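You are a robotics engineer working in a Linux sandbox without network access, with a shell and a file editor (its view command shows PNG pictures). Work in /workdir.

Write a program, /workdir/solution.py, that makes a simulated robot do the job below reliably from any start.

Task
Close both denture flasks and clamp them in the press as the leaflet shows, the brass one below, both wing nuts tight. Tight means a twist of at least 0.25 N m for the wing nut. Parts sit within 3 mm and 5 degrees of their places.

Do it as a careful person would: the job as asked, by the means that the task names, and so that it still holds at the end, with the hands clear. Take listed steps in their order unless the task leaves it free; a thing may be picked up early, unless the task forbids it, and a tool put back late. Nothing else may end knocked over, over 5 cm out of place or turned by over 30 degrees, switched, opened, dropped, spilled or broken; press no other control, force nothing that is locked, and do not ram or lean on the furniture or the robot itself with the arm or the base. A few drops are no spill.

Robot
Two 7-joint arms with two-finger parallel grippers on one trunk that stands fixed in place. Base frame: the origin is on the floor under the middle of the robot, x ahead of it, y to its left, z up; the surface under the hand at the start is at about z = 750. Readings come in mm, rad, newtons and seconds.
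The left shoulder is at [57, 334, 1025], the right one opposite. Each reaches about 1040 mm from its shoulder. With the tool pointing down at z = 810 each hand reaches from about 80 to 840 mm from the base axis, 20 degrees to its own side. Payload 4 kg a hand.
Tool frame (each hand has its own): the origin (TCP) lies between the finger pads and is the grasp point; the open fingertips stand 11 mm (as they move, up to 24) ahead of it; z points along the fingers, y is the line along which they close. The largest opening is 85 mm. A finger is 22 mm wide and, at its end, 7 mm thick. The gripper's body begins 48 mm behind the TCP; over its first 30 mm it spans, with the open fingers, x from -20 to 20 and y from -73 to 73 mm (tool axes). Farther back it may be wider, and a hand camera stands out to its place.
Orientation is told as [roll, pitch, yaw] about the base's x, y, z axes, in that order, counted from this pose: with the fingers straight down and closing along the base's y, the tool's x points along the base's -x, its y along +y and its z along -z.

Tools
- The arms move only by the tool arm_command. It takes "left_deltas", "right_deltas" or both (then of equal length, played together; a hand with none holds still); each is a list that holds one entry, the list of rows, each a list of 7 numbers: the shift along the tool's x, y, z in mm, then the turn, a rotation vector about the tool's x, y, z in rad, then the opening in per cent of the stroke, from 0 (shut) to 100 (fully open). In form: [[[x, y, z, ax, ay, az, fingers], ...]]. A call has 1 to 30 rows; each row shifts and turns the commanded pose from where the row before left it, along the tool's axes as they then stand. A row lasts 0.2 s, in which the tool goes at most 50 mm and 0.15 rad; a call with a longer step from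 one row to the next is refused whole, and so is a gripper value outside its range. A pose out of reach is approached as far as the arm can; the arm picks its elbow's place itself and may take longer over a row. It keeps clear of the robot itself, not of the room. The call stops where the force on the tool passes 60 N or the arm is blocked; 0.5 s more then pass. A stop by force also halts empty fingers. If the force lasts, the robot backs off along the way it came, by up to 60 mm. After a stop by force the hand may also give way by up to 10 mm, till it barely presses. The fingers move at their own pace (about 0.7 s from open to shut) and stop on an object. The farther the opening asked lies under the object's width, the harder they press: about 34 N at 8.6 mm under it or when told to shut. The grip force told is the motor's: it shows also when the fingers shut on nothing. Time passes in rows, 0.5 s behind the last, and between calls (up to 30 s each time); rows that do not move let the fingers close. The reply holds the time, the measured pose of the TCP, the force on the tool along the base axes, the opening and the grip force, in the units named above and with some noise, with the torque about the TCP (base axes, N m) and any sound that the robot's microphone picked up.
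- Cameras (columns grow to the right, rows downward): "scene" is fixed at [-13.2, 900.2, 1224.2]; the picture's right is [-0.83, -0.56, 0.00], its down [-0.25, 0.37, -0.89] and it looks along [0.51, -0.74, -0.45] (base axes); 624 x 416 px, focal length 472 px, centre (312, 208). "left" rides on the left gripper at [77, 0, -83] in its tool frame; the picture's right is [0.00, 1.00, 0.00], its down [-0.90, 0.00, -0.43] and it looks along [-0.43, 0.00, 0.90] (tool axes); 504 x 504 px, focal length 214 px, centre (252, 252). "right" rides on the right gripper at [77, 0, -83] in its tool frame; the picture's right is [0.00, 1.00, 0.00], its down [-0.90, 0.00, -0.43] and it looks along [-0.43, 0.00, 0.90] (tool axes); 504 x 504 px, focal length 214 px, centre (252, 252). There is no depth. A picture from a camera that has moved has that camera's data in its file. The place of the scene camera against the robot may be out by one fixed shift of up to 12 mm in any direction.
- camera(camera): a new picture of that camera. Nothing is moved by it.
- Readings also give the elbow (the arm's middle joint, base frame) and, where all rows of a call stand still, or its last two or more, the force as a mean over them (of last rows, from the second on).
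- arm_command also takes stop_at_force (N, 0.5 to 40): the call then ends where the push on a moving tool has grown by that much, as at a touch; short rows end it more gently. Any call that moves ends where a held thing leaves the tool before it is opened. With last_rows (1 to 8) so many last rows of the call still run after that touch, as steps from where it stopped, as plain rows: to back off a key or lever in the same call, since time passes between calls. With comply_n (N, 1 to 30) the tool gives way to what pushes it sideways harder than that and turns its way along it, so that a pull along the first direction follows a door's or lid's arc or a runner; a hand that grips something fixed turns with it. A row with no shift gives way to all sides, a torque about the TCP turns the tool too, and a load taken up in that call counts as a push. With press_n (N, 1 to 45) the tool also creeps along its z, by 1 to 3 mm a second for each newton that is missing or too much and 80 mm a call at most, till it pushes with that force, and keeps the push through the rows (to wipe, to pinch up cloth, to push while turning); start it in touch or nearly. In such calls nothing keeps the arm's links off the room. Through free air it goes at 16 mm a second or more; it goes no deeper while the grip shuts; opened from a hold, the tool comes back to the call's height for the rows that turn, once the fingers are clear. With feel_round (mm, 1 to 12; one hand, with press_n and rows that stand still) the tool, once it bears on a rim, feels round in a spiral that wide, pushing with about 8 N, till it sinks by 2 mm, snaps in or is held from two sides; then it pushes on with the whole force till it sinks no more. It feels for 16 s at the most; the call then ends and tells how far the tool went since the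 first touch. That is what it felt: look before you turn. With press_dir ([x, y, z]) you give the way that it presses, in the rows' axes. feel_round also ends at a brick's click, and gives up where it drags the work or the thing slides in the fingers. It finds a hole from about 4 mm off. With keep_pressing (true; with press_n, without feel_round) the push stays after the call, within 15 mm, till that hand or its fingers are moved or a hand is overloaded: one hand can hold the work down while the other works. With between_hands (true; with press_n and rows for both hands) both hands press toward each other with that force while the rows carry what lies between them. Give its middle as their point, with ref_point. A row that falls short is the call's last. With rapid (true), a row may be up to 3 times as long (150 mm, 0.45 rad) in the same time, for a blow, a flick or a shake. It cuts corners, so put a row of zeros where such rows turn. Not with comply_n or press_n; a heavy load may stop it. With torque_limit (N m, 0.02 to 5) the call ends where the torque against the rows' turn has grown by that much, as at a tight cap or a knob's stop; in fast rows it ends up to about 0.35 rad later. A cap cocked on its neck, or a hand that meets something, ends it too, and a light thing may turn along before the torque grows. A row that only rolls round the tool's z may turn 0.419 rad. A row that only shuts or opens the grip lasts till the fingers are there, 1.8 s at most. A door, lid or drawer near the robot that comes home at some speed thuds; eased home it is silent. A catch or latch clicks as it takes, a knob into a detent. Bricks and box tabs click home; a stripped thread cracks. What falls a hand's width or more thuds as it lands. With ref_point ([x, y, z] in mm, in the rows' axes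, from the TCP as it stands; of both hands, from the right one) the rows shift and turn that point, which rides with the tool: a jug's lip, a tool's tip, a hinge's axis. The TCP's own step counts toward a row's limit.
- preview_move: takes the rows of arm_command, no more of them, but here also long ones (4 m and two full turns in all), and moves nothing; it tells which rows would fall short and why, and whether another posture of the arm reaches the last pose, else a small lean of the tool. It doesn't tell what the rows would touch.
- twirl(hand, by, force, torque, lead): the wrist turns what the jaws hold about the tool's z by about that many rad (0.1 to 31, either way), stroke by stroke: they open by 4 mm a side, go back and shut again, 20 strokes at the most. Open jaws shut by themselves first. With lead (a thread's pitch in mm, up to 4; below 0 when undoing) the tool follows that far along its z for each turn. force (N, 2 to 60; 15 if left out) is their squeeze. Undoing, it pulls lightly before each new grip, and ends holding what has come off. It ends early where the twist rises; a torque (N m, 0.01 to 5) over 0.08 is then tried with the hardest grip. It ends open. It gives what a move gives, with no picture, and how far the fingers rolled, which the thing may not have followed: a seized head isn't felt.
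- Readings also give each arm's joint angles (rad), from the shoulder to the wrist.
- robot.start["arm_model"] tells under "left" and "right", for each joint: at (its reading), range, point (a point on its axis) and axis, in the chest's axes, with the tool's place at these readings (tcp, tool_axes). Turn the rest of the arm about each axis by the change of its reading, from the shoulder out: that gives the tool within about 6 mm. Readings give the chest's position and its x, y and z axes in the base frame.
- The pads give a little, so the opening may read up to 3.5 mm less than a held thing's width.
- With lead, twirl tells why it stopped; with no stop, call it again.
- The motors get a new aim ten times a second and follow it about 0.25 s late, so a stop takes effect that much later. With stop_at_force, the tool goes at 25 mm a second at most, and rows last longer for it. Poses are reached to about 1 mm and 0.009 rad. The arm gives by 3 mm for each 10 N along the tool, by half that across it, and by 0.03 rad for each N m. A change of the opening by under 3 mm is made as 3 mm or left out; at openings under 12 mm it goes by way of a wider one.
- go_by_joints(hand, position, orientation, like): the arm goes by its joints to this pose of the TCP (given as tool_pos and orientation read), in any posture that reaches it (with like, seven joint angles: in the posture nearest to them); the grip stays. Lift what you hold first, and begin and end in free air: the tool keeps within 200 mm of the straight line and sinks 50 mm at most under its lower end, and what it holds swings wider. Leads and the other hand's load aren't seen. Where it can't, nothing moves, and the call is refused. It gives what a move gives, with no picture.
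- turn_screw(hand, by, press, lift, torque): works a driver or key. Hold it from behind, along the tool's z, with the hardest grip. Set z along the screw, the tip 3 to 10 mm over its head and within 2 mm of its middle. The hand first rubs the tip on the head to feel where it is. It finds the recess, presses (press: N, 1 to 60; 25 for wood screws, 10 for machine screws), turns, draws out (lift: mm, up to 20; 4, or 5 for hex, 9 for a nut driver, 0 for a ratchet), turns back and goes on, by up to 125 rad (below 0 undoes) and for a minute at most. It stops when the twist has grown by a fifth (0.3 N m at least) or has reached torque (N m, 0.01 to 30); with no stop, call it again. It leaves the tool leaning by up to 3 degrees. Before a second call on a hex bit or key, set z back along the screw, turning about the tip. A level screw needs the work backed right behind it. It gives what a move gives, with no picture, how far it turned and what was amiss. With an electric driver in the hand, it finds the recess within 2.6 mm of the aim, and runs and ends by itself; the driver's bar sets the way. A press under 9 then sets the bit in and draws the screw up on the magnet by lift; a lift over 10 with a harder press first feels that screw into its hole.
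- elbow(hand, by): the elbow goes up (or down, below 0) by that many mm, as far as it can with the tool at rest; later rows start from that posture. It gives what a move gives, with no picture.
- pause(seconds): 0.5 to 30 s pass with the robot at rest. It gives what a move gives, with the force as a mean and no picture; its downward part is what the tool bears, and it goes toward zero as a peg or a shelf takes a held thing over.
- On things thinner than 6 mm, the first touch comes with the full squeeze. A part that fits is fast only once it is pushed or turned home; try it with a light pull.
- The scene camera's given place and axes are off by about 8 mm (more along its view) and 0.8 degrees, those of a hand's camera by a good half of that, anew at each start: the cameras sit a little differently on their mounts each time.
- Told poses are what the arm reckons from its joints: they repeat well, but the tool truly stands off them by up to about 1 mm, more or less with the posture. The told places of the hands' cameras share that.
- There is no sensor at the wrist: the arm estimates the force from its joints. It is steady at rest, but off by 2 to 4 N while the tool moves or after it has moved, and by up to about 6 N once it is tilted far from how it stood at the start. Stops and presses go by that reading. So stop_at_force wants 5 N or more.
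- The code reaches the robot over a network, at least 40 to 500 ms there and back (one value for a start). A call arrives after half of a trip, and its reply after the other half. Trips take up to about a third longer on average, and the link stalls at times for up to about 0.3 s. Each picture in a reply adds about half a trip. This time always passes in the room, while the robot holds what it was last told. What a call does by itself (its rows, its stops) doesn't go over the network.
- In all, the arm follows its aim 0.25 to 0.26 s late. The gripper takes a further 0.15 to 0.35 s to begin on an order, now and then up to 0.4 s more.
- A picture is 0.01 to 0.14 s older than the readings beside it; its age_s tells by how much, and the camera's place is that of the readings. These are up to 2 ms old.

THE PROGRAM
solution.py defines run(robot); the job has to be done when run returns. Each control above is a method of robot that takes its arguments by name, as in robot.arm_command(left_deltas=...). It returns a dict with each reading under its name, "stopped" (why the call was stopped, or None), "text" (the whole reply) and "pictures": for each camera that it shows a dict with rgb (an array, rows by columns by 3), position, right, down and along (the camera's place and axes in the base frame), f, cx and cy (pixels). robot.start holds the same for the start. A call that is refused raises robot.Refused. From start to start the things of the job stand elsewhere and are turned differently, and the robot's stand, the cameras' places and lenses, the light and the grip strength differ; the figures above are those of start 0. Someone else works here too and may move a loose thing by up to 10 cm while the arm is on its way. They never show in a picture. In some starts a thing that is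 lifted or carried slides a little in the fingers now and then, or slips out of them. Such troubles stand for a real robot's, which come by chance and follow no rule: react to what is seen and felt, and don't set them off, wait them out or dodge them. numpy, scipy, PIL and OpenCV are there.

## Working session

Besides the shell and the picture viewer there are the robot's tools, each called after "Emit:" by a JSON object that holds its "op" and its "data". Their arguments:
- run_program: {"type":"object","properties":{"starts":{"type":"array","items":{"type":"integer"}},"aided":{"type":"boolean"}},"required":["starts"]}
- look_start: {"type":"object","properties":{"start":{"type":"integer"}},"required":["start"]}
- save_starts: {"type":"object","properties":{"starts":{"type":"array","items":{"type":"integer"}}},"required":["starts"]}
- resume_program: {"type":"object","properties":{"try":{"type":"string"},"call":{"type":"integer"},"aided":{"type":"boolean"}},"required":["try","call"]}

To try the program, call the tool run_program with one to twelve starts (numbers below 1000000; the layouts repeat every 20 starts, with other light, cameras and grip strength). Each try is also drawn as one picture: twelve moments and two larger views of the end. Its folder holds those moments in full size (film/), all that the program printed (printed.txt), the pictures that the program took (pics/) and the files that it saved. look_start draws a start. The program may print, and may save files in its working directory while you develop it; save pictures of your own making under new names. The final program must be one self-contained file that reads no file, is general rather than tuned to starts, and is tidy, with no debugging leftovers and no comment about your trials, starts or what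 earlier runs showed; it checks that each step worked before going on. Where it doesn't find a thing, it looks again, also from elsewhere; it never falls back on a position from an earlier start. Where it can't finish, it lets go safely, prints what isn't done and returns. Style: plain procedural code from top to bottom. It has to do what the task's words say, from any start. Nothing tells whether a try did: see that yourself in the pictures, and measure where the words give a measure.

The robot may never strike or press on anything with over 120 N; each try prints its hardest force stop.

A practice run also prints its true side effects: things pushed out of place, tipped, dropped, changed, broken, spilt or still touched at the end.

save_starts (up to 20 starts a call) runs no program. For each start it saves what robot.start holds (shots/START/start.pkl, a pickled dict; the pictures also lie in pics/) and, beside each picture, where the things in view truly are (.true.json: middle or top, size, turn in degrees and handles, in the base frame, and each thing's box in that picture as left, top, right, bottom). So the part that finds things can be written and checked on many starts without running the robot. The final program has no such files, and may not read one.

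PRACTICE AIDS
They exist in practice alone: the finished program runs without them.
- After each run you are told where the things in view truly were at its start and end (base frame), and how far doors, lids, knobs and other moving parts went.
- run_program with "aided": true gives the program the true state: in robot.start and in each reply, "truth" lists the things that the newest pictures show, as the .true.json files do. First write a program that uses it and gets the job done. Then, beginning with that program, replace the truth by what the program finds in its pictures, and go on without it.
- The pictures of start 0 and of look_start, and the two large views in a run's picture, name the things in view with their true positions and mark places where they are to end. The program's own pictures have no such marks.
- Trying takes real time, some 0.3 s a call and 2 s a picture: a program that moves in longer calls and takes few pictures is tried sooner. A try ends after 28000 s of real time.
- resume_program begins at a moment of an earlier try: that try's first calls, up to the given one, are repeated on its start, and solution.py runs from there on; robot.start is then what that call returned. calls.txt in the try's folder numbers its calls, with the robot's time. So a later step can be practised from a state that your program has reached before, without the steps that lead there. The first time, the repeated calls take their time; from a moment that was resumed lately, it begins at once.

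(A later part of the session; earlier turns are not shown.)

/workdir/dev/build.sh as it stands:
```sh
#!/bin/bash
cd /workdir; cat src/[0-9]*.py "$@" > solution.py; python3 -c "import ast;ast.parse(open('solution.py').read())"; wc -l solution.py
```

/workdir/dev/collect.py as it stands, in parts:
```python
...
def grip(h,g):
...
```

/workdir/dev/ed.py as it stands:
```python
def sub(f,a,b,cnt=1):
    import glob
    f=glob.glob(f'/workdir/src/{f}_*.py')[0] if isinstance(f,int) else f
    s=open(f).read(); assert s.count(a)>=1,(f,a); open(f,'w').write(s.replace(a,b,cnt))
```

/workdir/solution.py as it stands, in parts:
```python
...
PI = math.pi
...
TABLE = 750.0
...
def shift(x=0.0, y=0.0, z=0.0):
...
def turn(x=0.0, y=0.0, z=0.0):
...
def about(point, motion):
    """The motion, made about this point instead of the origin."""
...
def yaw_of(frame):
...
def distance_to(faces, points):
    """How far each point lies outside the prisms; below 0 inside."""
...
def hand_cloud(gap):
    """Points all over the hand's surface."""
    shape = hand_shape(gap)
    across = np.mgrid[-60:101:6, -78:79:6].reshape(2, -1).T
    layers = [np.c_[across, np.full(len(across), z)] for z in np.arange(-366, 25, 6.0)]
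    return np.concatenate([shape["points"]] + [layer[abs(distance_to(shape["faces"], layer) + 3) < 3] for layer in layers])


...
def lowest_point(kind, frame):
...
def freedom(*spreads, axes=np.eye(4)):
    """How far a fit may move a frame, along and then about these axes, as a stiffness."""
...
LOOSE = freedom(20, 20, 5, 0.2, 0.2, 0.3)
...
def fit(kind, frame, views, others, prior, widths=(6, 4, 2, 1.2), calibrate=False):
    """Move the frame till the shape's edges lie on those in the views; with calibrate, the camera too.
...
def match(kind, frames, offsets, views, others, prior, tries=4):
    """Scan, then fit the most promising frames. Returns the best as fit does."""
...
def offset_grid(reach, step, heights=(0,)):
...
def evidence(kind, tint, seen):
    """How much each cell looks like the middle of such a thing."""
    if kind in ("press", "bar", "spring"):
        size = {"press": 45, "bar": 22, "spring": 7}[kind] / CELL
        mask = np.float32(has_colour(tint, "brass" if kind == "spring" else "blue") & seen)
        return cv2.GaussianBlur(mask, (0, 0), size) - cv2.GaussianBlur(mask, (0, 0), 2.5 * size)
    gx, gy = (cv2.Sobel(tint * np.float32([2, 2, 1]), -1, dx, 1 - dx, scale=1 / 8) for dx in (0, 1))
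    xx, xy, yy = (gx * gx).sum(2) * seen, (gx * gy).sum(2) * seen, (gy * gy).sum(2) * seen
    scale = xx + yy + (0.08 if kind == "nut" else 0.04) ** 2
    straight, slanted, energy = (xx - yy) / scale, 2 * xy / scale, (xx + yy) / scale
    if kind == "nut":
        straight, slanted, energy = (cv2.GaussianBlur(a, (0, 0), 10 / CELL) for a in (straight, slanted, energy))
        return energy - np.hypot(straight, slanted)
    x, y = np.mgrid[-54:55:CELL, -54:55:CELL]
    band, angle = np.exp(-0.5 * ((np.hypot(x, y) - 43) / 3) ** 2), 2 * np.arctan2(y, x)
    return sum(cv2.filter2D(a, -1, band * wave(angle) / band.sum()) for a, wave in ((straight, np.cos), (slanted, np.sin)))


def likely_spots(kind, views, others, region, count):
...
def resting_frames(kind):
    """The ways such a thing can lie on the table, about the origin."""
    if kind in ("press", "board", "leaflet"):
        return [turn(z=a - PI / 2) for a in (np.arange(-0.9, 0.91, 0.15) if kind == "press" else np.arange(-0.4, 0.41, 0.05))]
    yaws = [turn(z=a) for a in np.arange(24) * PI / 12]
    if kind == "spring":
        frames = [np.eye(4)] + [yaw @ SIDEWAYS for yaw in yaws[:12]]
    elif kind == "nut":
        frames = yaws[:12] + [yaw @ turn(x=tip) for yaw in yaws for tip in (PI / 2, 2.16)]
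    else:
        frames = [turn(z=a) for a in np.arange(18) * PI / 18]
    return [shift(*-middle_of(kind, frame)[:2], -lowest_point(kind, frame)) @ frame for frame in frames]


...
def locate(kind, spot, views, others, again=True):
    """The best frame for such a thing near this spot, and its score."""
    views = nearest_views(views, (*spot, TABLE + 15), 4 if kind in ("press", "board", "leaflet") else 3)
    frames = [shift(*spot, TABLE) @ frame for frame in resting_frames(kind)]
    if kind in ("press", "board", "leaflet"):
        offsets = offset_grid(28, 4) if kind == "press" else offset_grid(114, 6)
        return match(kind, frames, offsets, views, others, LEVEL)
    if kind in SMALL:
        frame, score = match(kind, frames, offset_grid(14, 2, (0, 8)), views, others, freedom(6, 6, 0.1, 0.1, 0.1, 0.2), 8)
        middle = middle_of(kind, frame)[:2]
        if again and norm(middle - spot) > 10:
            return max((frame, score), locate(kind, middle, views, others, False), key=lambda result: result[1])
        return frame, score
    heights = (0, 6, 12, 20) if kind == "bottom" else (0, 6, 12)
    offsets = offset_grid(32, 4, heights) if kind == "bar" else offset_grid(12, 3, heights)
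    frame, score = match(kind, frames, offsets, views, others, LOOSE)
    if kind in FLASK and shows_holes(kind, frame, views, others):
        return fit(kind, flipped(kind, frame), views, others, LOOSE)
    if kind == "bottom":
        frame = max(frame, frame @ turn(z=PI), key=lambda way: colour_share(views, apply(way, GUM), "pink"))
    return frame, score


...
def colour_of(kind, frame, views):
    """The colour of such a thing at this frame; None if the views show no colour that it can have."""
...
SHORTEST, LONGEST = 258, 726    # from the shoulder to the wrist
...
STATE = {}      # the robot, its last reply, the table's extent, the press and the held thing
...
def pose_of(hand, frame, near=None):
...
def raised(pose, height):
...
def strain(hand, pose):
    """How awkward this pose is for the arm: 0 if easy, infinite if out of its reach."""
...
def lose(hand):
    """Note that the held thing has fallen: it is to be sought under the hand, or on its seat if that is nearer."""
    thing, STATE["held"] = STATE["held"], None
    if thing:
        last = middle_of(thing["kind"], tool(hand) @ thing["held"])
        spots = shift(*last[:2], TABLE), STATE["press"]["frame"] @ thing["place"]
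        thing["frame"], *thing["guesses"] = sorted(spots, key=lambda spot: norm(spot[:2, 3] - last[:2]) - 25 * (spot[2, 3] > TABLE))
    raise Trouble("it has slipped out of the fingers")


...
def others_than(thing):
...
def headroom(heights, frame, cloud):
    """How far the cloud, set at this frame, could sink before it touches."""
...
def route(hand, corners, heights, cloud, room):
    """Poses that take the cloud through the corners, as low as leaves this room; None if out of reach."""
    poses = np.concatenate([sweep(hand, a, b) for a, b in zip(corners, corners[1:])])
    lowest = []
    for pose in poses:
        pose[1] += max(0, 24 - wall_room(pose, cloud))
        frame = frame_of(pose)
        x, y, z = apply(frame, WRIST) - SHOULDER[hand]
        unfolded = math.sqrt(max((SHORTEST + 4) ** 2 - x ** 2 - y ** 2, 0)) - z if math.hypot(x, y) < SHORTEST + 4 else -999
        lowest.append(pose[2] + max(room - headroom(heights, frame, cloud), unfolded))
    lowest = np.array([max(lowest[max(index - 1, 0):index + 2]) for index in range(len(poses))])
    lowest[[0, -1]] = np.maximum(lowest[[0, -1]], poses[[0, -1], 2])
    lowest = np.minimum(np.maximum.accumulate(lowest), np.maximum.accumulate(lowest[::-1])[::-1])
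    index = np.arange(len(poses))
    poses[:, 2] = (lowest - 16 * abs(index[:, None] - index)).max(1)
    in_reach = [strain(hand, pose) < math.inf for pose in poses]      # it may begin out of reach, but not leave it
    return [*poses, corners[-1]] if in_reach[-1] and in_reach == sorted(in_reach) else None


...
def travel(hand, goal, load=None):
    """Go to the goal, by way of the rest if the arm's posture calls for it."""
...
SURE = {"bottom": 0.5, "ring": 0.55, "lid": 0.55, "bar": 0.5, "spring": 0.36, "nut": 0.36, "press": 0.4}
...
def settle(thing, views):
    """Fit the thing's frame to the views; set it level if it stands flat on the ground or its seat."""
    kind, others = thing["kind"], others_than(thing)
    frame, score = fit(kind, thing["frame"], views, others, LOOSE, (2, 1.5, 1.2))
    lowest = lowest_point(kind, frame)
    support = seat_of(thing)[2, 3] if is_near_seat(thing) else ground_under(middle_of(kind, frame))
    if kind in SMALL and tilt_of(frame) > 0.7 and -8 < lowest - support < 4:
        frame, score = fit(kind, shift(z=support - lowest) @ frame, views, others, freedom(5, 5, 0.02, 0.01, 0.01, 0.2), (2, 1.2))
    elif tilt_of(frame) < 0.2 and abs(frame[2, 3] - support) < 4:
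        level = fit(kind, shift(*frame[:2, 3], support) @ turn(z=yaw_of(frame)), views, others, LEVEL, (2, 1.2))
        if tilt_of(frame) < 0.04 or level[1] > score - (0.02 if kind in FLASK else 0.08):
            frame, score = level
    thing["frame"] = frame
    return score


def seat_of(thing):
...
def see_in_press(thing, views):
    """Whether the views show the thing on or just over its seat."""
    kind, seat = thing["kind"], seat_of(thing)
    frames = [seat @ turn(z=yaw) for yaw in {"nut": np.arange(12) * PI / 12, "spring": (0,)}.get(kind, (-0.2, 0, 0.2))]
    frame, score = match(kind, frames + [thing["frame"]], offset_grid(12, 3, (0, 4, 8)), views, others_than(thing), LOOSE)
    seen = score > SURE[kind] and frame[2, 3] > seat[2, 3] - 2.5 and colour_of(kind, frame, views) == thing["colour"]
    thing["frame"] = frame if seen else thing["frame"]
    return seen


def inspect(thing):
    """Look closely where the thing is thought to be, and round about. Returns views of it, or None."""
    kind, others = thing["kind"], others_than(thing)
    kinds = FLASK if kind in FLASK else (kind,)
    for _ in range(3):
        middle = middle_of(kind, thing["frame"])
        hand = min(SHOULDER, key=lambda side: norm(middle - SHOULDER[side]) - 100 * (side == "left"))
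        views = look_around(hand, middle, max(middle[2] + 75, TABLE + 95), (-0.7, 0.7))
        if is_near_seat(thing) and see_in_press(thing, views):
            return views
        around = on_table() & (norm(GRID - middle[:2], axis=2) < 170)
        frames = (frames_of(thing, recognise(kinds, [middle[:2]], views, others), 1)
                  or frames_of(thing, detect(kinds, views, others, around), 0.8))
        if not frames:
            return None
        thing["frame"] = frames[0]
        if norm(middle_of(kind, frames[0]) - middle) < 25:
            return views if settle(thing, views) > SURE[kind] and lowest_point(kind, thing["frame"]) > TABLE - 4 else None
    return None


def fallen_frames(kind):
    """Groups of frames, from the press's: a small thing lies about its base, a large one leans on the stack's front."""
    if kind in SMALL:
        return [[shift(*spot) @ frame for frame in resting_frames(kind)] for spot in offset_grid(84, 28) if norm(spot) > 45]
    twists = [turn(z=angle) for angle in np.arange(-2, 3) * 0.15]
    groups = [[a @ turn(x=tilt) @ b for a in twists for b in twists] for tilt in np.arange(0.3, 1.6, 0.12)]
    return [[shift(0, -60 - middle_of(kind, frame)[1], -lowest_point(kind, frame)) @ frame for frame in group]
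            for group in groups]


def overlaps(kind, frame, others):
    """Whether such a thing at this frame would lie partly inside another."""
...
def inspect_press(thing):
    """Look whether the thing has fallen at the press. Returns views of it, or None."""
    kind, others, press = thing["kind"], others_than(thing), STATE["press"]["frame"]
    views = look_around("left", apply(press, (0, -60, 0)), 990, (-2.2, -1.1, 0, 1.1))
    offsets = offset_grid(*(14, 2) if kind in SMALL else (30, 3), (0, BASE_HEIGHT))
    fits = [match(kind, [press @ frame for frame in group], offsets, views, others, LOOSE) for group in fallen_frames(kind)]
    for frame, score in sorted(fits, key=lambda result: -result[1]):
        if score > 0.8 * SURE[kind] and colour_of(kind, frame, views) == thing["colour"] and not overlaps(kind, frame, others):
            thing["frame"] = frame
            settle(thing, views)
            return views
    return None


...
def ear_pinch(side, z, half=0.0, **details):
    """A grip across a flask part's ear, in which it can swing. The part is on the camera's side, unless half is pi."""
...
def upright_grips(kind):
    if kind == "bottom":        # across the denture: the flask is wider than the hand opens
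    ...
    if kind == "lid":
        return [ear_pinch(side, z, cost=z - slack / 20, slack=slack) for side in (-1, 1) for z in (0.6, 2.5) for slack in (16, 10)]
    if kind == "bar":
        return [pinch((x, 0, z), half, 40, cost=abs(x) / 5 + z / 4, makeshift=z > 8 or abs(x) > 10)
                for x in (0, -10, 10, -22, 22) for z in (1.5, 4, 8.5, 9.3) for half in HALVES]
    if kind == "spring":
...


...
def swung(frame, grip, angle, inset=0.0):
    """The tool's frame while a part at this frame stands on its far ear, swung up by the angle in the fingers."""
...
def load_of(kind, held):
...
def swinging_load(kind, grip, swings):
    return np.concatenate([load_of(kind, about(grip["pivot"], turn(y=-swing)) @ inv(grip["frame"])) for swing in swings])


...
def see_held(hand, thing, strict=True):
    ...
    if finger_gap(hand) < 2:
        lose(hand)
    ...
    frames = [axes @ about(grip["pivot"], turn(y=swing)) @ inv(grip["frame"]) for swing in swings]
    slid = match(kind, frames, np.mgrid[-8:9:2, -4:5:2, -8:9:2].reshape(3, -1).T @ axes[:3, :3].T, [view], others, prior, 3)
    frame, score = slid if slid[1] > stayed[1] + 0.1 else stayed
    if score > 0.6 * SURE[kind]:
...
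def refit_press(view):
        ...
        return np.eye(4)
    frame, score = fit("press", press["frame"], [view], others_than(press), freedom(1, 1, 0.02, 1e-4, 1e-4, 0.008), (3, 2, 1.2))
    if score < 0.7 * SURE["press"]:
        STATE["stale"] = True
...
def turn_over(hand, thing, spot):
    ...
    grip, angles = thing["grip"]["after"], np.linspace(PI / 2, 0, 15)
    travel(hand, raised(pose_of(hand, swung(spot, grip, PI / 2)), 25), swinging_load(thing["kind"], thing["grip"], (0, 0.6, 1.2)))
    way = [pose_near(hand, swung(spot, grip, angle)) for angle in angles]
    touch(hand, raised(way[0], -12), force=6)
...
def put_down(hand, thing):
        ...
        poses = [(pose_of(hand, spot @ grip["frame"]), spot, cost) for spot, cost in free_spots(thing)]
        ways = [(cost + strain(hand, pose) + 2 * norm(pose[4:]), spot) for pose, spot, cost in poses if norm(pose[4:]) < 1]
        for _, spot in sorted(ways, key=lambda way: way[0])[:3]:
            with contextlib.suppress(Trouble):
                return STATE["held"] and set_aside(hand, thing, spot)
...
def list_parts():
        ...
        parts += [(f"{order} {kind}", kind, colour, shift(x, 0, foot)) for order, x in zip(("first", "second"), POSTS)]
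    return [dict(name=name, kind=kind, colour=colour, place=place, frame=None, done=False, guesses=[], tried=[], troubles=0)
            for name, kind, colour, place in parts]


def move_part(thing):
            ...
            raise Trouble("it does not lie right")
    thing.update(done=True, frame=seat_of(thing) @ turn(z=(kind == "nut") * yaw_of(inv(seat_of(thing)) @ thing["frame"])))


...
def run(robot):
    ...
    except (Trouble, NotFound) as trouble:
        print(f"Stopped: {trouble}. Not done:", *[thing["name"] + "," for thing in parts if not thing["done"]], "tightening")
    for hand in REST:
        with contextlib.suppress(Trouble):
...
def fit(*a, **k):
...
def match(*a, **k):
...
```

```bash
cd /workdir; cp -r src /tmp/src_055; cat > /tmp/t.py <<'EOF'
exec(open('/workdir/dev/ed.py').read())
sub(1,'''    return np.concatenate([shape["points"]] + [layer[abs(distance_to(shape["faces"], layer) + 3) < 3] for layer in layers])
''','''    skins = [layer[abs(distance_to(shape["faces"], layer) + 3) < 3] for layer in layers]
    return np.concatenate([shape["points"], *skins])
''')
sub(2,'''    band, angle = np.exp(-0.5 * ((np.hypot(x, y) - 43) / 3) ** 2), 2 * np.arctan2(y, x)
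    return sum(cv2.filter2D(a, -1, band * wave(angle) / band.sum()) for a, wave in ((straight, np.cos), (slanted, np.sin)))
''','''    band, angle = np.exp(-0.5 * ((np.hypot(x, y) - 43) / 3) ** 2), 2 * np.arctan2(y, x)
    band /= band.sum()
    return cv2.filter2D(straight, -1, band * np.cos(angle)) + cv2.filter2D(slanted, -1, band * np.sin(angle))
''')
sub(2,'''        return [turn(z=a - PI / 2) for a in (np.arange(-0.9, 0.91, 0.15) if kind == "press" else np.arange(-0.4, 0.41, 0.05))]
''','''        angles = np.arange(-0.9, 0.91, 0.15) if kind == "press" else np.arange(-0.4, 0.41, 0.05)
        return [turn(z=a - PI / 2) for a in angles]
''')
sub(2,'''        frame, score = match(kind, frames, offset_grid(14, 2, (0, 8)), views, others, freedom(6, 6, 0.1, 0.1, 0.1, 0.2), 8)
''','''        prior = freedom(6, 6, 0.1, 0.1, 0.1, 0.2)
        frame, score = match(kind, frames, offset_grid(14, 2, (0, 8)), views, others, prior, 8)
''')
sub(3,'''        spots = shift(*last[:2], TABLE), STATE["press"]["frame"] @ thing["place"]
        thing["frame"], *thing["guesses"] = sorted(spots, key=lambda spot: norm(spot[:2, 3] - last[:2]) - 25 * (spot[2, 3] > TABLE))
''','''        under, seat = shift(*last[:2], TABLE), seat_of(thing)
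        thing["frame"], thing["guesses"] = (seat, [under]) if norm(seat[:2, 3] - last[:2]) < 25 else (under, [])
''')
sub(3,'''        unfolded = math.sqrt(max((SHORTEST + 4) ** 2 - x ** 2 - y ** 2, 0)) - z if math.hypot(x, y) < SHORTEST + 4 else -999
        lowest.append(pose[2] + max(room - headroom(heights, frame, cloud), unfolded))
''','''        folded = (SHORTEST + 4) ** 2 - x ** 2 - y ** 2
        unfolding = math.sqrt(folded) - z if folded > 0 else -999
        lowest.append(pose[2] + max(room - headroom(heights, frame, cloud), unfolding))
''')
sub(4,'''        frame, score = fit(kind, shift(z=support - lowest) @ frame, views, others, freedom(5, 5, 0.02, 0.01, 0.01, 0.2), (2, 1.2))
''','''        lying = freedom(5, 5, 0.02, 0.01, 0.01, 0.2)
        frame, score = fit(kind, shift(z=support - lowest) @ frame, views, others, lying, (2, 1.2))
''')
sub(4,'''    frames = [seat @ turn(z=yaw) for yaw in {"nut": np.arange(12) * PI / 12, "spring": (0,)}.get(kind, (-0.2, 0, 0.2))]
    frame, score = match(kind, frames + [thing["frame"]], offset_grid(12, 3, (0, 4, 8)), views, others_than(thing), LOOSE)
''','''    yaws = {"nut": np.arange(12) * PI / 12, "spring": (0,)}.get(kind, (-0.2, 0, 0.2))
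    frames = [seat @ turn(z=yaw) for yaw in yaws] + [thing["frame"]]
    frame, score = match(kind, frames, offset_grid(12, 3, (0, 4, 8)), views, others_than(thing), LOOSE)
''')
sub(4,'''            return views if settle(thing, views) > SURE[kind] and lowest_point(kind, thing["frame"]) > TABLE - 4 else None
''','''            sure = settle(thing, views) > SURE[kind]
            return views if sure and lowest_point(kind, thing["frame"]) > TABLE - 4 else None
''')
sub(4,'''        return [[shift(*spot) @ frame for frame in resting_frames(kind)] for spot in offset_grid(84, 28) if norm(spot) > 45]
''','''        spots = [spot for spot in offset_grid(84, 28) if norm(spot) > 45]
        return [[shift(*spot) @ frame for frame in resting_frames(kind)] for spot in spots]
''')
sub(4,'''    fits = [match(kind, [press @ frame for frame in group], offsets, views, others, LOOSE) for group in fallen_frames(kind)]
    for frame, score in sorted(fits, key=lambda result: -result[1]):
        if score > 0.8 * SURE[kind] and colour_of(kind, frame, views) == thing["colour"] and not overlaps(kind, frame, others):
''','''    fits = [match(kind, press @ np.array(group), offsets, views, others, LOOSE) for group in fallen_frames(kind)]
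    for frame, score in sorted(fits, key=lambda result: -result[1]):
        likely = score > 0.8 * SURE[kind] and colour_of(kind, frame, views) == thing["colour"]
        if likely and not overlaps(kind, frame, others):
''')
sub(5,'''        return [ear_pinch(side, z, cost=z - slack / 20, slack=slack) for side in (-1, 1) for z in (0.6, 2.5) for slack in (16, 10)]
''','''        return [ear_pinch(side, z, cost=z - slack / 20, slack=slack)
                for side in (-1, 1) for z in (0.6, 2.5) for slack in (16, 10)]
''')
sub(5,'''    return np.concatenate([load_of(kind, about(grip["pivot"], turn(y=-swing)) @ inv(grip["frame"])) for swing in swings])
''','''    frames = [about(grip["pivot"], turn(y=-swing)) @ inv(grip["frame"]) for swing in swings]
    return np.concatenate([load_of(kind, held) for held in frames])
''')
sub(6,'''    slid = match(kind, frames, np.mgrid[-8:9:2, -4:5:2, -8:9:2].reshape(3, -1).T @ axes[:3, :3].T, [view], others, prior, 3)
''','''    offsets = np.mgrid[-8:9:2, -4:5:2, -8:9:2].reshape(3, -1).T @ axes[:3, :3].T
    slid = match(kind, frames, offsets, [view], others, prior, 3)
''')
sub(6,'''    frame, score = fit("press", press["frame"], [view], others_than(press), freedom(1, 1, 0.02, 1e-4, 1e-4, 0.008), (3, 2, 1.2))
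''','''    prior = freedom(1, 1, 0.02, 1e-4, 1e-4, 0.008)
    frame, score = fit("press", press["frame"], [view], others_than(press), prior, (3, 2, 1.2))
''')
sub(6,'''    travel(hand, raised(pose_of(hand, swung(spot, grip, PI / 2)), 25), swinging_load(thing["kind"], thing["grip"], (0, 0.6, 1.2)))
''','''    load = swinging_load(thing["kind"], thing["grip"], (0, 0.6, 1.2))
    travel(hand, raised(pose_of(hand, swung(spot, grip, PI / 2)), 25), load)
''')
sub(6,'''        ways = [(cost + strain(hand, pose) + 2 * norm(pose[4:]), spot) for pose, spot, cost in poses if norm(pose[4:]) < 1]
''','''        ways = [(cost + strain(hand, pose) + 2 * norm(pose[4:]), spot)
                for pose, spot, cost in poses if norm(pose[4:]) < 1]
''')
sub(7,'''    return [dict(name=name, kind=kind, colour=colour, place=place, frame=None, done=False, guesses=[], tried=[], troubles=0)
            for name, kind, colour, place in parts]
''','''    return [dict(name=name, kind=kind, colour=colour, place=place, frame=None, done=False,
                 guesses=[], tried=[], troubles=0) for name, kind, colour, place in parts]
''')
sub(7,'''    thing.update(done=True, frame=seat_of(thing) @ turn(z=(kind == "nut") * yaw_of(inv(seat_of(thing)) @ thing["frame"])))
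''','''    yaw = yaw_of(inv(seat_of(thing)) @ thing["frame"]) if kind == "nut" else 0
    thing.update(done=True, frame=seat_of(thing) @ turn(z=yaw))
''')
sub(7,'''        print(f"Stopped: {trouble}. Not done:", *[thing["name"] + "," for thing in parts if not thing["done"]], "tightening")
''','''        undone = [thing["name"] for thing in parts if not thing["done"]] + ["tightening the nuts"]
        print(f"Stopped: {trouble}. Not done: {', '.join(undone)}.")
''')
EOF
python3 /tmp/t.py; awk 'length>120 {print FILENAME":"FNR": "length}' src/*.py; dev/build.sh; python3 -c "
import importlib.util
s=importlib.util.spec_from_file_location('s','solution.py'); m=importlib.util.module_from_spec(s); s.loader.exec_module(m); print('ok')"
```

```text
1769 solution.py
ok
```

Emit:
{"op": "run_program", "data": {"starts": [120,121,122,123,124,125,126,127,128,129,130,131], "aided": false}}

```text
start 120: the program ran to its end; ended at 1140 s after 482 calls; force stops 0; side effects: none; picture: runs/056_start120/film.png
truly, at the start (base frame, mm): flask press middle [455.0, 115.0, 843.0], turned -90.0 degrees; brass flask bottom middle [317.0, 453.0, 778.0], turned -89.0 degrees; brass flask ring middle [574.0, 505.0, 772.0], turned -12.0 degrees; brass flask lid middle [461.0, 315.0, 766.0], turned 17.0 degrees; alloy flask bottom middle [295.0, 126.0, 770.0], turned -40.0 degrees; alloy flask ring middle [279.0, -65.0, 775.0], turned -3.0 degrees; alloy flask lid middle [525.0, -237.0, 766.0], turned -108.0 degrees; pressure bar middle [314.0, -260.0, 770.0], turned 114.0 degrees; press spring middle [380.0, 562.0, 761.0], turned 32.0 degrees; press spring middle [566.0, 44.0, 761.0], turned 133.0 degrees; wing nut middle [297.0, 557.0, 759.0], turned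 12.0 degrees; wing nut middle [362.0, 246.0, 771.0], turned -69.0 degrees; right flask board middle [412.0, -157.0, 758.0], turned -93.0 degrees; left flask board middle [403.0, 385.0, 760.0], turned -89.0 degrees; flask press leaflet middle [739.0, 103.0, 883.0], turned -91.0 degrees
truly, at the end (base frame, mm): flask press middle [455.0, 115.0, 843.0], turned -90.0 degrees; brass flask bottom middle [455.0, 115.0, 786.0], turned -90.0 degrees; brass flask ring middle [456.0, 115.0, 807.0], turned -90.0 degrees; brass flask lid middle [456.0, 115.0, 826.0], turned 90.0 degrees; alloy flask bottom middle [456.0, 115.0, 848.0], turned -90.0 degrees; alloy flask ring middle [456.0, 115.0, 869.0], turned -90.0 degrees; alloy flask lid middle [456.0, 115.0, 888.0], turned -90.0 degrees; pressure bar middle [456.0, 115.0, 896.0], turned -90.0 degrees; press spring middle [455.0, 48.0, 912.0], turned 40.0 degrees; press spring middle [455.0, 181.0, 913.0], turned 139.0 degrees; wing nut middle [455.0, 49.0, 936.0], turned 59.0 degrees; wing nut middle [455.0, 181.0, 937.0], turned 57.0 degrees; left flask board middle [403.0, 385.0, 760.0], turned -89.0 degrees; right flask board middle [412.0, -157.0, 758.0], turned -93.0 degrees
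alloy bottom: it has slipped out of the fingers
Both flasks are clamped in the press and both nuts are tight.

start 121: the program ran to its end; ended at 1063 s after 464 calls; force stops 0; side effects: none; picture: runs/056_start121/film.png
truly, at the start (base frame, mm): flask press middle [516.0, 95.0, 843.0], turned -85.0 degrees; brass flask bottom middle [314.0, 481.0, 778.0], turned 165.0 degrees; brass flask ring middle [522.0, 508.0, 775.0], turned 38.0 degrees; brass flask lid middle [528.0, 271.0, 766.0], turned 90.0 degrees; alloy flask bottom middle [307.0, -132.0, 778.0], turned -170.0 degrees; alloy flask ring middle [521.0, -155.0, 775.0], turned -156.0 degrees; alloy flask lid middle [502.0, -336.0, 766.0], turned -66.0 degrees; pressure bar middle [329.0, -341.0, 766.0], turned -108.0 degrees; press spring middle [408.0, 229.0, 760.0], turned 175.0 degrees; press spring middle [348.0, 58.0, 761.0], turned -125.0 degrees; wing nut middle [362.0, 352.0, 771.0], turned -170.0 degrees; wing nut middle [327.0, 213.0, 763.0], turned -59.0 degrees; right flask board middle [458.0, -196.0, 758.0], turned -87.0 degrees; left flask board middle [455.0, 390.0, 760.0], turned -90.0 degrees; flask press leaflet middle [757.0, 139.0, 883.0], turned -88.0 degrees
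truly, at the end (base frame, mm): flask press middle [516.0, 95.0, 843.0], turned -85.0 degrees; brass flask bottom middle [516.0, 95.0, 786.0], turned -85.0 degrees; brass flask ring middle [516.0, 95.0, 807.0], turned -85.0 degrees; brass flask lid middle [516.0, 96.0, 826.0], turned 95.0 degrees; alloy flask bottom middle [516.0, 95.0, 848.0], turned -85.0 degrees; alloy flask ring middle [516.0, 95.0, 869.0], turned 95.0 degrees; alloy flask lid middle [516.0, 96.0, 888.0], turned 95.0 degrees; pressure bar middle [516.0, 96.0, 896.0], turned -84.0 degrees; press spring middle [522.0, 30.0, 913.0], turned 83.0 degrees; press spring middle [510.0, 160.0, 913.0], turned -137.0 degrees; wing nut middle [509.0, 161.0, 937.0], turned 177.0 degrees; wing nut middle [522.0, 30.0, 937.0], turned 20.0 degrees; left flask board middle [455.0, 390.0, 760.0], turned -90.0 degrees; right flask board middle [458.0, -196.0, 758.0], turned -87.0 degrees
Both flasks are clamped in the press and both nuts are tight.

start 122: the program ran to its end; ended at 1016 s after 431 calls; force stops 0; side effects: none; picture: runs/056_start122/film.png
truly, at the start (base frame, mm): flask press middle [588.0, 64.0, 843.0], turned -99.0 degrees; brass flask bottom middle [332.0, 472.0, 778.0], turned -167.0 degrees; brass flask ring middle [570.0, 419.0, 775.0], turned -94.0 degrees; brass flask lid middle [570.0, 278.0, 766.0], turned -94.0 degrees; alloy flask bottom middle [381.0, -170.0, 778.0], turned 58.0 degrees; alloy flask ring middle [571.0, -119.0, 775.0], turned -34.0 degrees; alloy flask lid middle [586.0, -288.0, 766.0], turned 175.0 degrees; pressure bar middle [389.0, -338.0, 767.0], turned 81.0 degrees; press spring middle [746.0, 407.0, 761.0], turned 39.0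 degrees; press spring middle [579.0, 182.0, 760.0], turned 170.0 degrees; wing nut middle [445.0, 121.0, 763.0], turned 85.0 degrees; wing nut middle [445.0, 32.0, 763.0], turned 112.0 degrees; left flask board middle [482.0, 355.0, 760.0], turned -94.0 degrees; right flask board middle [505.0, -210.0, 758.0], turned -90.0 degrees; flask press leaflet middle [834.0, 96.0, 883.0], turned -79.0 degrees
truly, at the end (base frame, mm): flask press middle [588.0, 64.0, 843.0], turned -99.0 degrees; brass flask bottom middle [588.0, 64.0, 786.0], turned -99.0 degrees; brass flask ring middle [589.0, 64.0, 807.0], turned -99.0 degrees; brass flask lid middle [588.0, 64.0, 826.0], turned -99.0 degrees; alloy flask bottom middle [588.0, 64.0, 848.0], turned -99.0 degrees; alloy flask ring middle [588.0, 64.0, 869.0], turned -99.0 degrees; alloy flask lid middle [588.0, 64.0, 888.0], turned -99.0 degrees; pressure bar middle [588.0, 64.0, 896.0], turned -99.0 degrees; press spring middle [597.0, 129.0, 913.0], turned 29.0 degrees; press spring middle [578.0, -1.0, 913.0], turned 64.0 degrees; wing nut middle [598.0, 129.0, 937.0], turned 162.0 degrees; wing nut middle [577.0, -1.0, 937.0], turned 33.0 degrees; left flask board middle [482.0, 355.0, 760.0], turned -94.0 degrees; right flask board middle [505.0, -210.0, 758.0], turned -90.0 degrees
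second spring: it does not lie right
Both flasks are clamped in the press and both nuts are tight.

start 123: the program ran to its end; ended at 1028 s after 425 calls; force stops 0; side effects: none; picture: runs/056_start123/film.png
truly, at the start (base frame, mm): flask press middle [444.0, 113.0, 843.0], turned -91.0 degrees; brass flask bottom middle [277.0, 523.0, 778.0], turned 38.0 degrees; brass flask ring middle [589.0, 470.0, 772.0], turned -22.0 degrees; brass flask lid middle [499.0, 320.0, 766.0], turned -90.0 degrees; alloy flask bottom middle [297.0, -65.0, 778.0], turned 15.0 degrees; alloy flask ring middle [472.0, -113.0, 775.0], turned 105.0 degrees; alloy flask lid middle [539.0, -292.0, 765.0], turned -60.0 degrees; pressure bar middle [399.0, -291.0, 763.0], turned 93.0 degrees; press spring middle [332.0, 215.0, 761.0], turned -87.0 degrees; press spring middle [320.0, 53.0, 761.0], turned 10.0 degrees; wing nut middle [332.0, 162.0, 763.0], turned 101.0 degrees; wing nut middle [423.0, 583.0, 763.0], turned -84.0 degrees; left flask board middle [405.0, 390.0, 760.0], turned -90.0 degrees; right flask board middle [399.0, -145.0, 758.0], turned -91.0 degrees; flask press leaflet middle [729.0, 131.0, 883.0], turned -92.0 degrees
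truly, at the end (base frame, mm): flask press middle [444.0, 113.0, 843.0], turned -91.0 degrees; brass flask bottom middle [444.0, 112.0, 786.0], turned -92.0 degrees; brass flask ring middle [444.0, 112.0, 807.0], turned -92.0 degrees; brass flask lid middle [444.0, 112.0, 826.0], turned -91.0 degrees; alloy flask bottom middle [443.0, 112.0, 848.0], turned -91.0 degrees; alloy flask ring middle [443.0, 112.0, 869.0], turned 88.0 degrees; alloy flask lid middle [444.0, 112.0, 888.0], turned -92.0 degrees; pressure bar middle [444.0, 112.0, 896.0], turned -91.0 degrees; press spring middle [442.0, 47.0, 912.0], turned -88.0 degrees; press spring middle [445.0, 178.0, 913.0], turned -6.0 degrees; wing nut middle [445.0, 179.0, 937.0], turned -99.0 degrees; wing nut middle [442.0, 47.0, 936.0], turned -114.0 degrees; left flask board middle [405.0, 390.0, 760.0], turned -90.0 degrees; right flask board middle [399.0, -145.0, 758.0], turned -91.0 degrees; flask press leaflet middle [729.0, 131.0, 883.0], turned -92.0 degrees
Both flasks are clamped in the press and both nuts are tight.

start 124: the program ran to its end; ended at 1019 s after 460 calls; force stops 0; side effects: none; picture: runs/056_start124/film.png
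truly, at the start (base frame, mm): flask press middle [464.0, 102.0, 843.0], turned -97.0 degrees; brass flask bottom middle [281.0, 246.0, 778.0], turned -109.0 degrees; brass flask ring middle [579.0, 486.0, 774.0], turned -102.0 degrees; brass flask lid middle [472.0, 292.0, 766.0], turned 0.0 degrees; alloy flask bottom middle [299.0, 12.0, 775.0], turned 90.0 degrees; alloy flask ring middle [532.0, -115.0, 775.0], turned 3.0 degrees; alloy flask lid middle [519.0, -290.0, 766.0], turned 76.0 degrees; pressure bar middle [328.0, -224.0, 770.0], turned 123.0 degrees; press spring middle [479.0, 420.0, 769.0], turned 132.0 degrees; press spring middle [571.0, 134.0, 761.0], turned -133.0 degrees; wing nut middle [248.0, 91.0, 763.0], turned -157.0 degrees; wing nut middle [350.0, 560.0, 763.0], turned -159.0 degrees; right flask board middle [400.0, -167.0, 758.0], turned -94.0 degrees; left flask board middle [405.0, 390.0, 760.0], turned -90.0 degrees; flask press leaflet middle [711.0, 147.0, 883.0], turned -89.0 degrees
truly, at the end (base frame, mm): flask press middle [464.0, 102.0, 843.0], turned -97.0 degrees; brass flask bottom middle [464.0, 102.0, 786.0], turned -98.0 degrees; brass flask ring middle [465.0, 102.0, 807.0], turned -97.0 degrees; brass flask lid middle [465.0, 102.0, 826.0], turned 83.0 degrees; alloy flask bottom middle [465.0, 102.0, 848.0], turned -97.0 degrees; alloy flask ring middle [465.0, 102.0, 869.0], turned -97.0 degrees; alloy flask lid middle [465.0, 103.0, 888.0], turned 83.0 degrees; pressure bar middle [465.0, 102.0, 896.0], turned -97.0 degrees; press spring middle [473.0, 167.0, 913.0], turned 129.0 degrees; press spring middle [457.0, 36.0, 913.0], turned -124.0 degrees; wing nut middle [472.0, 168.0, 937.0], turned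 151.0 degrees; wing nut middle [456.0, 37.0, 937.0], turned 177.0 degrees; left flask board middle [405.0, 390.0, 760.0], turned -90.0 degrees; right flask board middle [400.0, -167.0, 758.0], turned -94.0 degrees; flask press leaflet middle [711.0, 147.0, 883.0], turned -89.0 degrees
alloy ring: it has slipped out of the fingers
first spring: it has slipped out of the fingers
Both flasks are clamped in the press and both nuts are tight.

start 125: the program ran to its end; ended at 1158 s after 485 calls; force stops 0; side effects: none; picture: runs/056_start125/film.png
truly, at the start (base frame, mm): flask press middle [633.0, 61.0, 843.0], turned -102.0 degrees; brass flask bottom middle [485.0, 443.0, 778.0], turned 36.0 degrees; brass flask ring middle [668.0, 506.0, 772.0], turned 70.0 degrees; brass flask lid middle [617.0, 235.0, 766.0], turned 82.0 degrees; alloy flask bottom middle [457.0, -180.0, 778.0], turned -85.0 degrees; alloy flask ring middle [610.0, -157.0, 775.0], turned -104.0 degrees; alloy flask lid middle [653.0, -353.0, 766.0], turned 109.0 degrees; pressure bar middle [472.0, -347.0, 768.0], turned -108.0 degrees; press spring middle [682.0, 370.0, 769.0], turned 104.0 degrees; press spring middle [359.0, 309.0, 761.0], turned -149.0 degrees; wing nut middle [501.0, 66.0, 763.0], turned 147.0 degrees; wing nut middle [411.0, 232.0, 771.0], turned -130.0 degrees; right flask board middle [547.0, -243.0, 758.0], turned -85.0 degrees; left flask board middle [556.0, 344.0, 760.0], turned -93.0 degrees
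truly, at the end (base frame, mm): flask press middle [634.0, 61.0, 843.0], turned -102.0 degrees; brass flask bottom middle [634.0, 61.0, 786.0], turned -102.0 degrees; brass flask ring middle [635.0, 61.0, 807.0], turned -102.0 degrees; brass flask lid middle [634.0, 61.0, 826.0], turned 78.0 degrees; alloy flask bottom middle [634.0, 61.0, 848.0], turned -102.0 degrees; alloy flask ring middle [634.0, 61.0, 869.0], turned -102.0 degrees; alloy flask lid middle [634.0, 61.0, 888.0], turned 78.0 degrees; pressure bar middle [634.0, 61.0, 896.0], turned 78.0 degrees; press spring middle [648.0, 126.0, 913.0], turned 112.0 degrees; press spring middle [621.0, -3.0, 913.0], turned -155.0 degrees; wing nut middle [647.0, 126.0, 937.0], turned 176.0 degrees; wing nut middle [620.0, -3.0, 937.0], turned -42.0 degrees; left flask board middle [556.0, 344.0, 760.0], turned -93.0 degrees; right flask board middle [547.0, -243.0, 758.0], turned -85.0 degrees
Both flasks are clamped in the press and both nuts are tight.

start 126: the program ran to its end; ended at 982 s after 435 calls; force stops 0; side effects: none; picture: runs/056_start126/film.png
truly, at the start (base frame, mm): flask press middle [582.0, 105.0, 843.0], turned -97.0 degrees; brass flask bottom middle [343.0, 421.0, 778.0], turned -17.0 degrees; brass flask ring middle [599.0, 493.0, 775.0], turned -172.0 degrees; brass flask lid middle [581.0, 309.0, 766.0], turned 144.0 degrees; alloy flask bottom middle [388.0, -60.0, 778.0], turned -47.0 degrees; alloy flask ring middle [613.0, -83.0, 775.0], turned 75.0 degrees; alloy flask lid middle [651.0, -299.0, 766.0], turned 158.0 degrees; pressure bar middle [369.0, -229.0, 764.0], turned 92.0 degrees; press spring middle [354.0, 192.0, 761.0], turned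 -159.0 degrees; press spring middle [469.0, 109.0, 761.0], turned -1.0 degrees; wing nut middle [333.0, 66.0, 763.0], turned -72.0 degrees; wing nut middle [340.0, 289.0, 771.0], turned 162.0 degrees; right flask board middle [505.0, -171.0, 758.0], turned -89.0 degrees; left flask board middle [480.0, 396.0, 760.0], turned -93.0 degrees; flask press leaflet middle [822.0, 98.0, 883.0], turned -84.0 degrees
truly, at the end (base frame, mm): flask press middle [582.0, 105.0, 843.0], turned -97.0 degrees; brass flask bottom middle [582.0, 105.0, 786.0], turned -97.0 degrees; brass flask ring middle [582.0, 105.0, 807.0], turned 83.0 degrees; brass flask lid middle [582.0, 105.0, 826.0], turned 83.0 degrees; alloy flask bottom middle [582.0, 105.0, 848.0], turned -97.0 degrees; alloy flask ring middle [582.0, 105.0, 869.0], turned -97.0 degrees; alloy flask lid middle [582.0, 105.0, 888.0], turned 83.0 degrees; pressure bar middle [582.0, 104.0, 896.0], turned -97.0 degrees; press spring middle [573.0, 39.0, 912.0], turned -170.0 degrees; press spring middle [590.0, 171.0, 913.0], turned -15.0 degrees; wing nut middle [590.0, 170.0, 937.0], turned 47.0 degrees; wing nut middle [573.0, 39.0, 936.0], turned 95.0 degrees; left flask board middle [480.0, 396.0, 760.0], turned -93.0 degrees; right flask board middle [505.0, -171.0, 758.0], turned -89.0 degrees
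bar: it has slipped out of the fingers
Both flasks are clamped in the press and both nuts are tight.

start 127: the program ran to its end; ended at 998 s after 452 calls; force stops 0; side effects: none; picture: runs/056_start127/film.png
truly, at the start (base frame, mm): flask press middle [475.0, 129.0, 843.0], turned -79.0 degrees; brass flask bottom middle [349.0, 593.0, 775.0], turned 102.0 degrees; brass flask ring middle [534.0, 544.0, 775.0], turned 102.0 degrees; brass flask lid middle [522.0, 361.0, 766.0], turned 143.0 degrees; alloy flask bottom middle [317.0, -318.0, 778.0], turned 100.0 degrees; alloy flask ring middle [541.0, -114.0, 775.0], turned -90.0 degrees; alloy flask lid middle [556.0, -317.0, 766.0], turned -132.0 degrees; pressure bar middle [430.0, -310.0, 767.0], turned 98.0 degrees; press spring middle [337.0, 460.0, 769.0], turned -76.0 degrees; press spring middle [352.0, 79.0, 761.0], turned 61.0 degrees; wing nut middle [326.0, 153.0, 763.0], turned -130.0 degrees; wing nut middle [347.0, 295.0, 771.0], turned 65.0 degrees; right flask board middle [457.0, -184.0, 758.0], turned -90.0 degrees; left flask board middle [465.0, 429.0, 760.0], turned -91.0 degrees; flask press leaflet middle [785.0, 105.0, 883.0], turned -92.0 degrees
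truly, at the end (base frame, mm): flask press middle [475.0, 129.0, 843.0], turned -79.0 degrees; brass flask bottom middle [476.0, 129.0, 786.0], turned -80.0 degrees; brass flask ring middle [476.0, 129.0, 807.0], turned 100.0 degrees; brass flask lid middle [476.0, 129.0, 826.0], turned 100.0 degrees; alloy flask bottom middle [476.0, 129.0, 848.0], turned -80.0 degrees; alloy flask ring middle [475.0, 129.0, 869.0], turned -79.0 degrees; alloy flask lid middle [475.0, 129.0, 888.0], turned -80.0 degrees; pressure bar middle [476.0, 129.0, 896.0], turned 100.0 degrees; press spring middle [463.0, 194.0, 913.0], turned -84.0 degrees; press spring middle [488.0, 63.0, 913.0], turned 58.0 degrees; wing nut middle [487.0, 64.0, 937.0], turned -52.0 degrees; wing nut middle [463.0, 194.0, 937.0], turned -173.0 degrees; left flask board middle [465.0, 429.0, 760.0], turned -91.0 degrees; right flask board middle [457.0, -184.0, 758.0], turned -90.0 degrees
alloy lid: it has slipped out of the fingers
first nut: it has slipped out of the fingers
Both flasks are clamped in the press and both nuts are tight.

start 128: the program ran to its end; ended at 998 s after 453 calls; force stops 0; side effects: none; picture: runs/056_start128/film.png
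truly, at the start (base frame, mm): flask press middle [495.0, 111.0, 843.0], turned -88.0 degrees; brass flask bottom middle [346.0, 448.0, 778.0], turned 72.0 degrees; brass flask ring middle [499.0, 411.0, 775.0], turned 85.0 degrees; brass flask lid middle [487.0, 273.0, 766.0], turned -69.0 degrees; alloy flask bottom middle [297.0, -89.0, 778.0], turned 76.0 degrees; alloy flask ring middle [506.0, -147.0, 775.0], turned -89.0 degrees; alloy flask lid middle [566.0, -296.0, 764.0], turned 114.0 degrees; pressure bar middle [405.0, -294.0, 765.0], turned -79.0 degrees; press spring middle [391.0, 599.0, 761.0], turned -145.0 degrees; press spring middle [329.0, 276.0, 769.0], turned 150.0 degrees; wing nut middle [243.0, 131.0, 763.0], turned -74.0 degrees; wing nut middle [302.0, 329.0, 771.0], turned -136.0 degrees; right flask board middle [419.0, -144.0, 758.0], turned -89.0 degrees; left flask board middle [405.0, 390.0, 760.0], turned -90.0 degrees; flask press leaflet middle [744.0, 110.0, 883.0], turned -93.0 degrees
truly, at the end (base frame, mm): flask press middle [495.0, 111.0, 843.0], turned -88.0 degrees; brass flask bottom middle [495.0, 111.0, 786.0], turned -88.0 degrees; brass flask ring middle [495.0, 110.0, 807.0], turned 92.0 degrees; brass flask lid middle [495.0, 111.0, 826.0], turned -88.0 degrees; alloy flask bottom middle [495.0, 111.0, 848.0], turned -88.0 degrees; alloy flask ring middle [495.0, 112.0, 869.0], turned -88.0 degrees; alloy flask lid middle [495.0, 112.0, 888.0], turned 92.0 degrees; pressure bar middle [494.0, 111.0, 896.0], turned 92.0 degrees; press spring middle [497.0, 45.0, 913.0], turned -135.0 degrees; press spring middle [492.0, 177.0, 913.0], turned 156.0 degrees; wing nut middle [493.0, 177.0, 937.0], turned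 -36.0 degrees; wing nut middle [497.0, 45.0, 937.0], turned 151.0 degrees; left flask board middle [405.0, 390.0, 760.0], turned -90.0 degrees; right flask board middle [419.0, -144.0, 758.0], turned -89.0 degrees
Both flasks are clamped in the press and both nuts are tight.

start 129: the program ran to its end; ended at 1242 s after 526 calls; force stops 0; side effects: none; picture: runs/056_start129/film.png
truly, at the start (base frame, mm): flask press middle [493.0, -24.0, 843.0], turned -83.0 degrees; brass flask bottom middle [363.0, 345.0, 778.0], turned -54.0 degrees; brass flask ring middle [587.0, 354.0, 775.0], turned -55.0 degrees; brass flask lid middle [570.0, 192.0, 766.0], turned 25.0 degrees; alloy flask bottom middle [321.0, -40.0, 770.0], turned 51.0 degrees; alloy flask ring middle [332.0, -268.0, 775.0], turned 70.0 degrees; alloy flask lid middle [602.0, -382.0, 766.0], turned 110.0 degrees; pressure bar middle [357.0, -494.0, 766.0], turned -60.0 degrees; press spring middle [476.0, 175.0, 769.0], turned -167.0 degrees; press spring middle [625.0, -88.0, 761.0], turned 179.0 degrees; wing nut middle [298.0, 82.0, 763.0], turned 71.0 degrees; wing nut middle [270.0, 195.0, 763.0], turned 115.0 degrees; left flask board middle [455.0, 240.0, 760.0], turned -90.0 degrees; right flask board middle [444.0, -343.0, 758.0], turned -87.0 degrees; flask press leaflet middle [760.0, -30.0, 883.0], turned -89.0 degrees
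truly, at the end (base frame, mm): flask press middle [493.0, -24.0, 843.0], turned -83.0 degrees; brass flask bottom middle [494.0, -24.0, 786.0], turned -83.0 degrees; brass flask ring middle [494.0, -25.0, 807.0], turned -83.0 degrees; brass flask lid middle [493.0, -25.0, 826.0], turned 97.0 degrees; alloy flask bottom middle [494.0, -24.0, 848.0], turned -83.0 degrees; alloy flask ring middle [494.0, -25.0, 869.0], turned 97.0 degrees; alloy flask lid middle [494.0, -25.0, 888.0], turned 97.0 degrees; pressure bar middle [494.0, -25.0, 896.0], turned -83.0 degrees; press spring middle [486.0, 40.0, 913.0], turned -157.0 degrees; press spring middle [502.0, -90.0, 912.0], turned -179.0 degrees; wing nut middle [501.0, -90.0, 936.0], turned -59.0 degrees; wing nut middle [485.0, 41.0, 937.0], turned 138.0 degrees; right flask board middle [444.0, -343.0, 758.0], turned -87.0 degrees; left flask board middle [455.0, 240.0, 760.0], turned -90.0 degrees
brass bottom: it has slipped out of the fingers
brass bottom: it has slipped out of the fingers
alloy bottom: it has been moved
alloy ring: it has slipped out of the fingers
Both flasks are clamped in the press and both nuts are tight.

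start 130: the program ran to its end; ended at 1071 s after 469 calls; force stops 0; side effects: none; picture: runs/056_start130/film.png
truly, at the start (base frame, mm): flask press middle [482.0, 51.0, 843.0], turned -92.0 degrees; brass flask bottom middle [284.0, 428.0, 778.0], turned -103.0 degrees; brass flask ring middle [514.0, 450.0, 773.0], turned -13.0 degrees; brass flask lid middle [476.0, 252.0, 766.0], turned 158.0 degrees; alloy flask bottom middle [299.0, -98.0, 778.0], turned 82.0 degrees; alloy flask ring middle [492.0, -156.0, 775.0], turned -94.0 degrees; alloy flask lid middle [545.0, -364.0, 766.0], turned 14.0 degrees; pressure bar middle [350.0, -372.0, 762.0], turned -143.0 degrees; press spring middle [344.0, 231.0, 769.0], turned -141.0 degrees; press spring middle [320.0, 142.0, 761.0], turned -102.0 degrees; wing nut middle [297.0, 203.0, 771.0], turned 81.0 degrees; wing nut middle [346.0, 7.0, 763.0], turned 21.0 degrees; left flask board middle [373.0, 317.0, 760.0], turned -90.0 degrees; flask press leaflet middle [697.0, 74.0, 883.0], turned -92.0 degrees; right flask board middle [404.0, -220.0, 758.0], turned -94.0 degrees
truly, at the end (base frame, mm): flask press middle [483.0, 51.0, 843.0], turned -92.0 degrees; brass flask bottom middle [483.0, 51.0, 786.0], turned -92.0 degrees; brass flask ring middle [483.0, 50.0, 807.0], turned -91.0 degrees; brass flask lid middle [483.0, 51.0, 826.0], turned 88.0 degrees; alloy flask bottom middle [483.0, 51.0, 848.0], turned -92.0 degrees; alloy flask ring middle [483.0, 51.0, 869.0], turned -92.0 degrees; alloy flask lid middle [483.0, 50.0, 888.0], turned 88.0 degrees; pressure bar middle [483.0, 50.0, 896.0], turned -92.0 degrees; press spring middle [485.0, 117.0, 913.0],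 turned -136.0 degrees; press spring middle [481.0, -16.0, 913.0], turned -121.0 degrees; wing nut middle [485.0, 116.0, 937.0], turned 37.0 degrees; wing nut middle [481.0, -15.0, 937.0], turned 157.0 degrees; right flask board middle [404.0, -220.0, 758.0], turned -94.0 degrees; left flask board middle [373.0, 317.0, 760.0], turned -90.0 degrees
second spring: it has slipped out of the fingers
Both flasks are clamped in the press and both nuts are tight.

start 131: the program ran to its end; ended at 1123 s after 443 calls; force stops 0; side effects: none; picture: runs/056_start131/film.png
truly, at the start (base frame, mm): flask press middle [442.0, 114.0, 843.0], turned -102.0 degrees; brass flask bottom middle [321.0, 537.0, 778.0], turned -56.0 degrees; brass flask ring middle [525.0, 519.0, 775.0], turned 167.0 degrees; brass flask lid middle [480.0, 310.0, 766.0], turned 2.0 degrees; alloy flask bottom middle [312.0, -107.0, 778.0], turned -95.0 degrees; alloy flask ring middle [477.0, -102.0, 775.0], turned -123.0 degrees; alloy flask lid middle [484.0, -338.0, 765.0], turned 10.0 degrees; pressure bar middle [334.0, -296.0, 772.0], turned 55.0 degrees; press spring middle [319.0, 196.0, 761.0], turned 176.0 degrees; press spring middle [314.0, 52.0, 761.0], turned -150.0 degrees; wing nut middle [384.0, 347.0, 771.0], turned -147.0 degrees; wing nut middle [291.0, 135.0, 763.0], turned 68.0 degrees; right flask board middle [396.0, -196.0, 758.0], turned -81.0 degrees; left flask board middle [392.0, 413.0, 760.0], turned -90.0 degrees; flask press leaflet middle [733.0, 111.0, 883.0], turned -80.0 degrees
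truly, at the end (base frame, mm): flask press middle [442.0, 113.0, 843.0], turned -102.0 degrees; brass flask bottom middle [442.0, 113.0, 786.0], turned -102.0 degrees; brass flask ring middle [443.0, 113.0, 807.0], turned 78.0 degrees; brass flask lid middle [443.0, 114.0, 826.0], turned 78.0 degrees; alloy flask bottom middle [443.0, 114.0, 848.0], turned -102.0 degrees; alloy flask ring middle [443.0, 113.0, 869.0], turned -102.0 degrees; alloy flask lid middle [443.0, 113.0, 888.0], turned 79.0 degrees; pressure bar middle [442.0, 113.0, 896.0], turned 78.0 degrees; press spring middle [429.0, 49.0, 913.0], turned 159.0 degrees; press spring middle [456.0, 179.0, 913.0], turned -176.0 degrees; wing nut middle [455.0, 178.0, 936.0], turned 113.0 degrees; wing nut middle [429.0, 49.0, 937.0], turned -166.0 degrees; left flask board middle [392.0, 413.0, 760.0], turned -90.0 degrees; right flask board middle [396.0, -196.0, 758.0], turned -81.0 degrees
brass bottom: it has slipped out of the fingers
Both flasks are clamped in the press and both nuts are tight.
```

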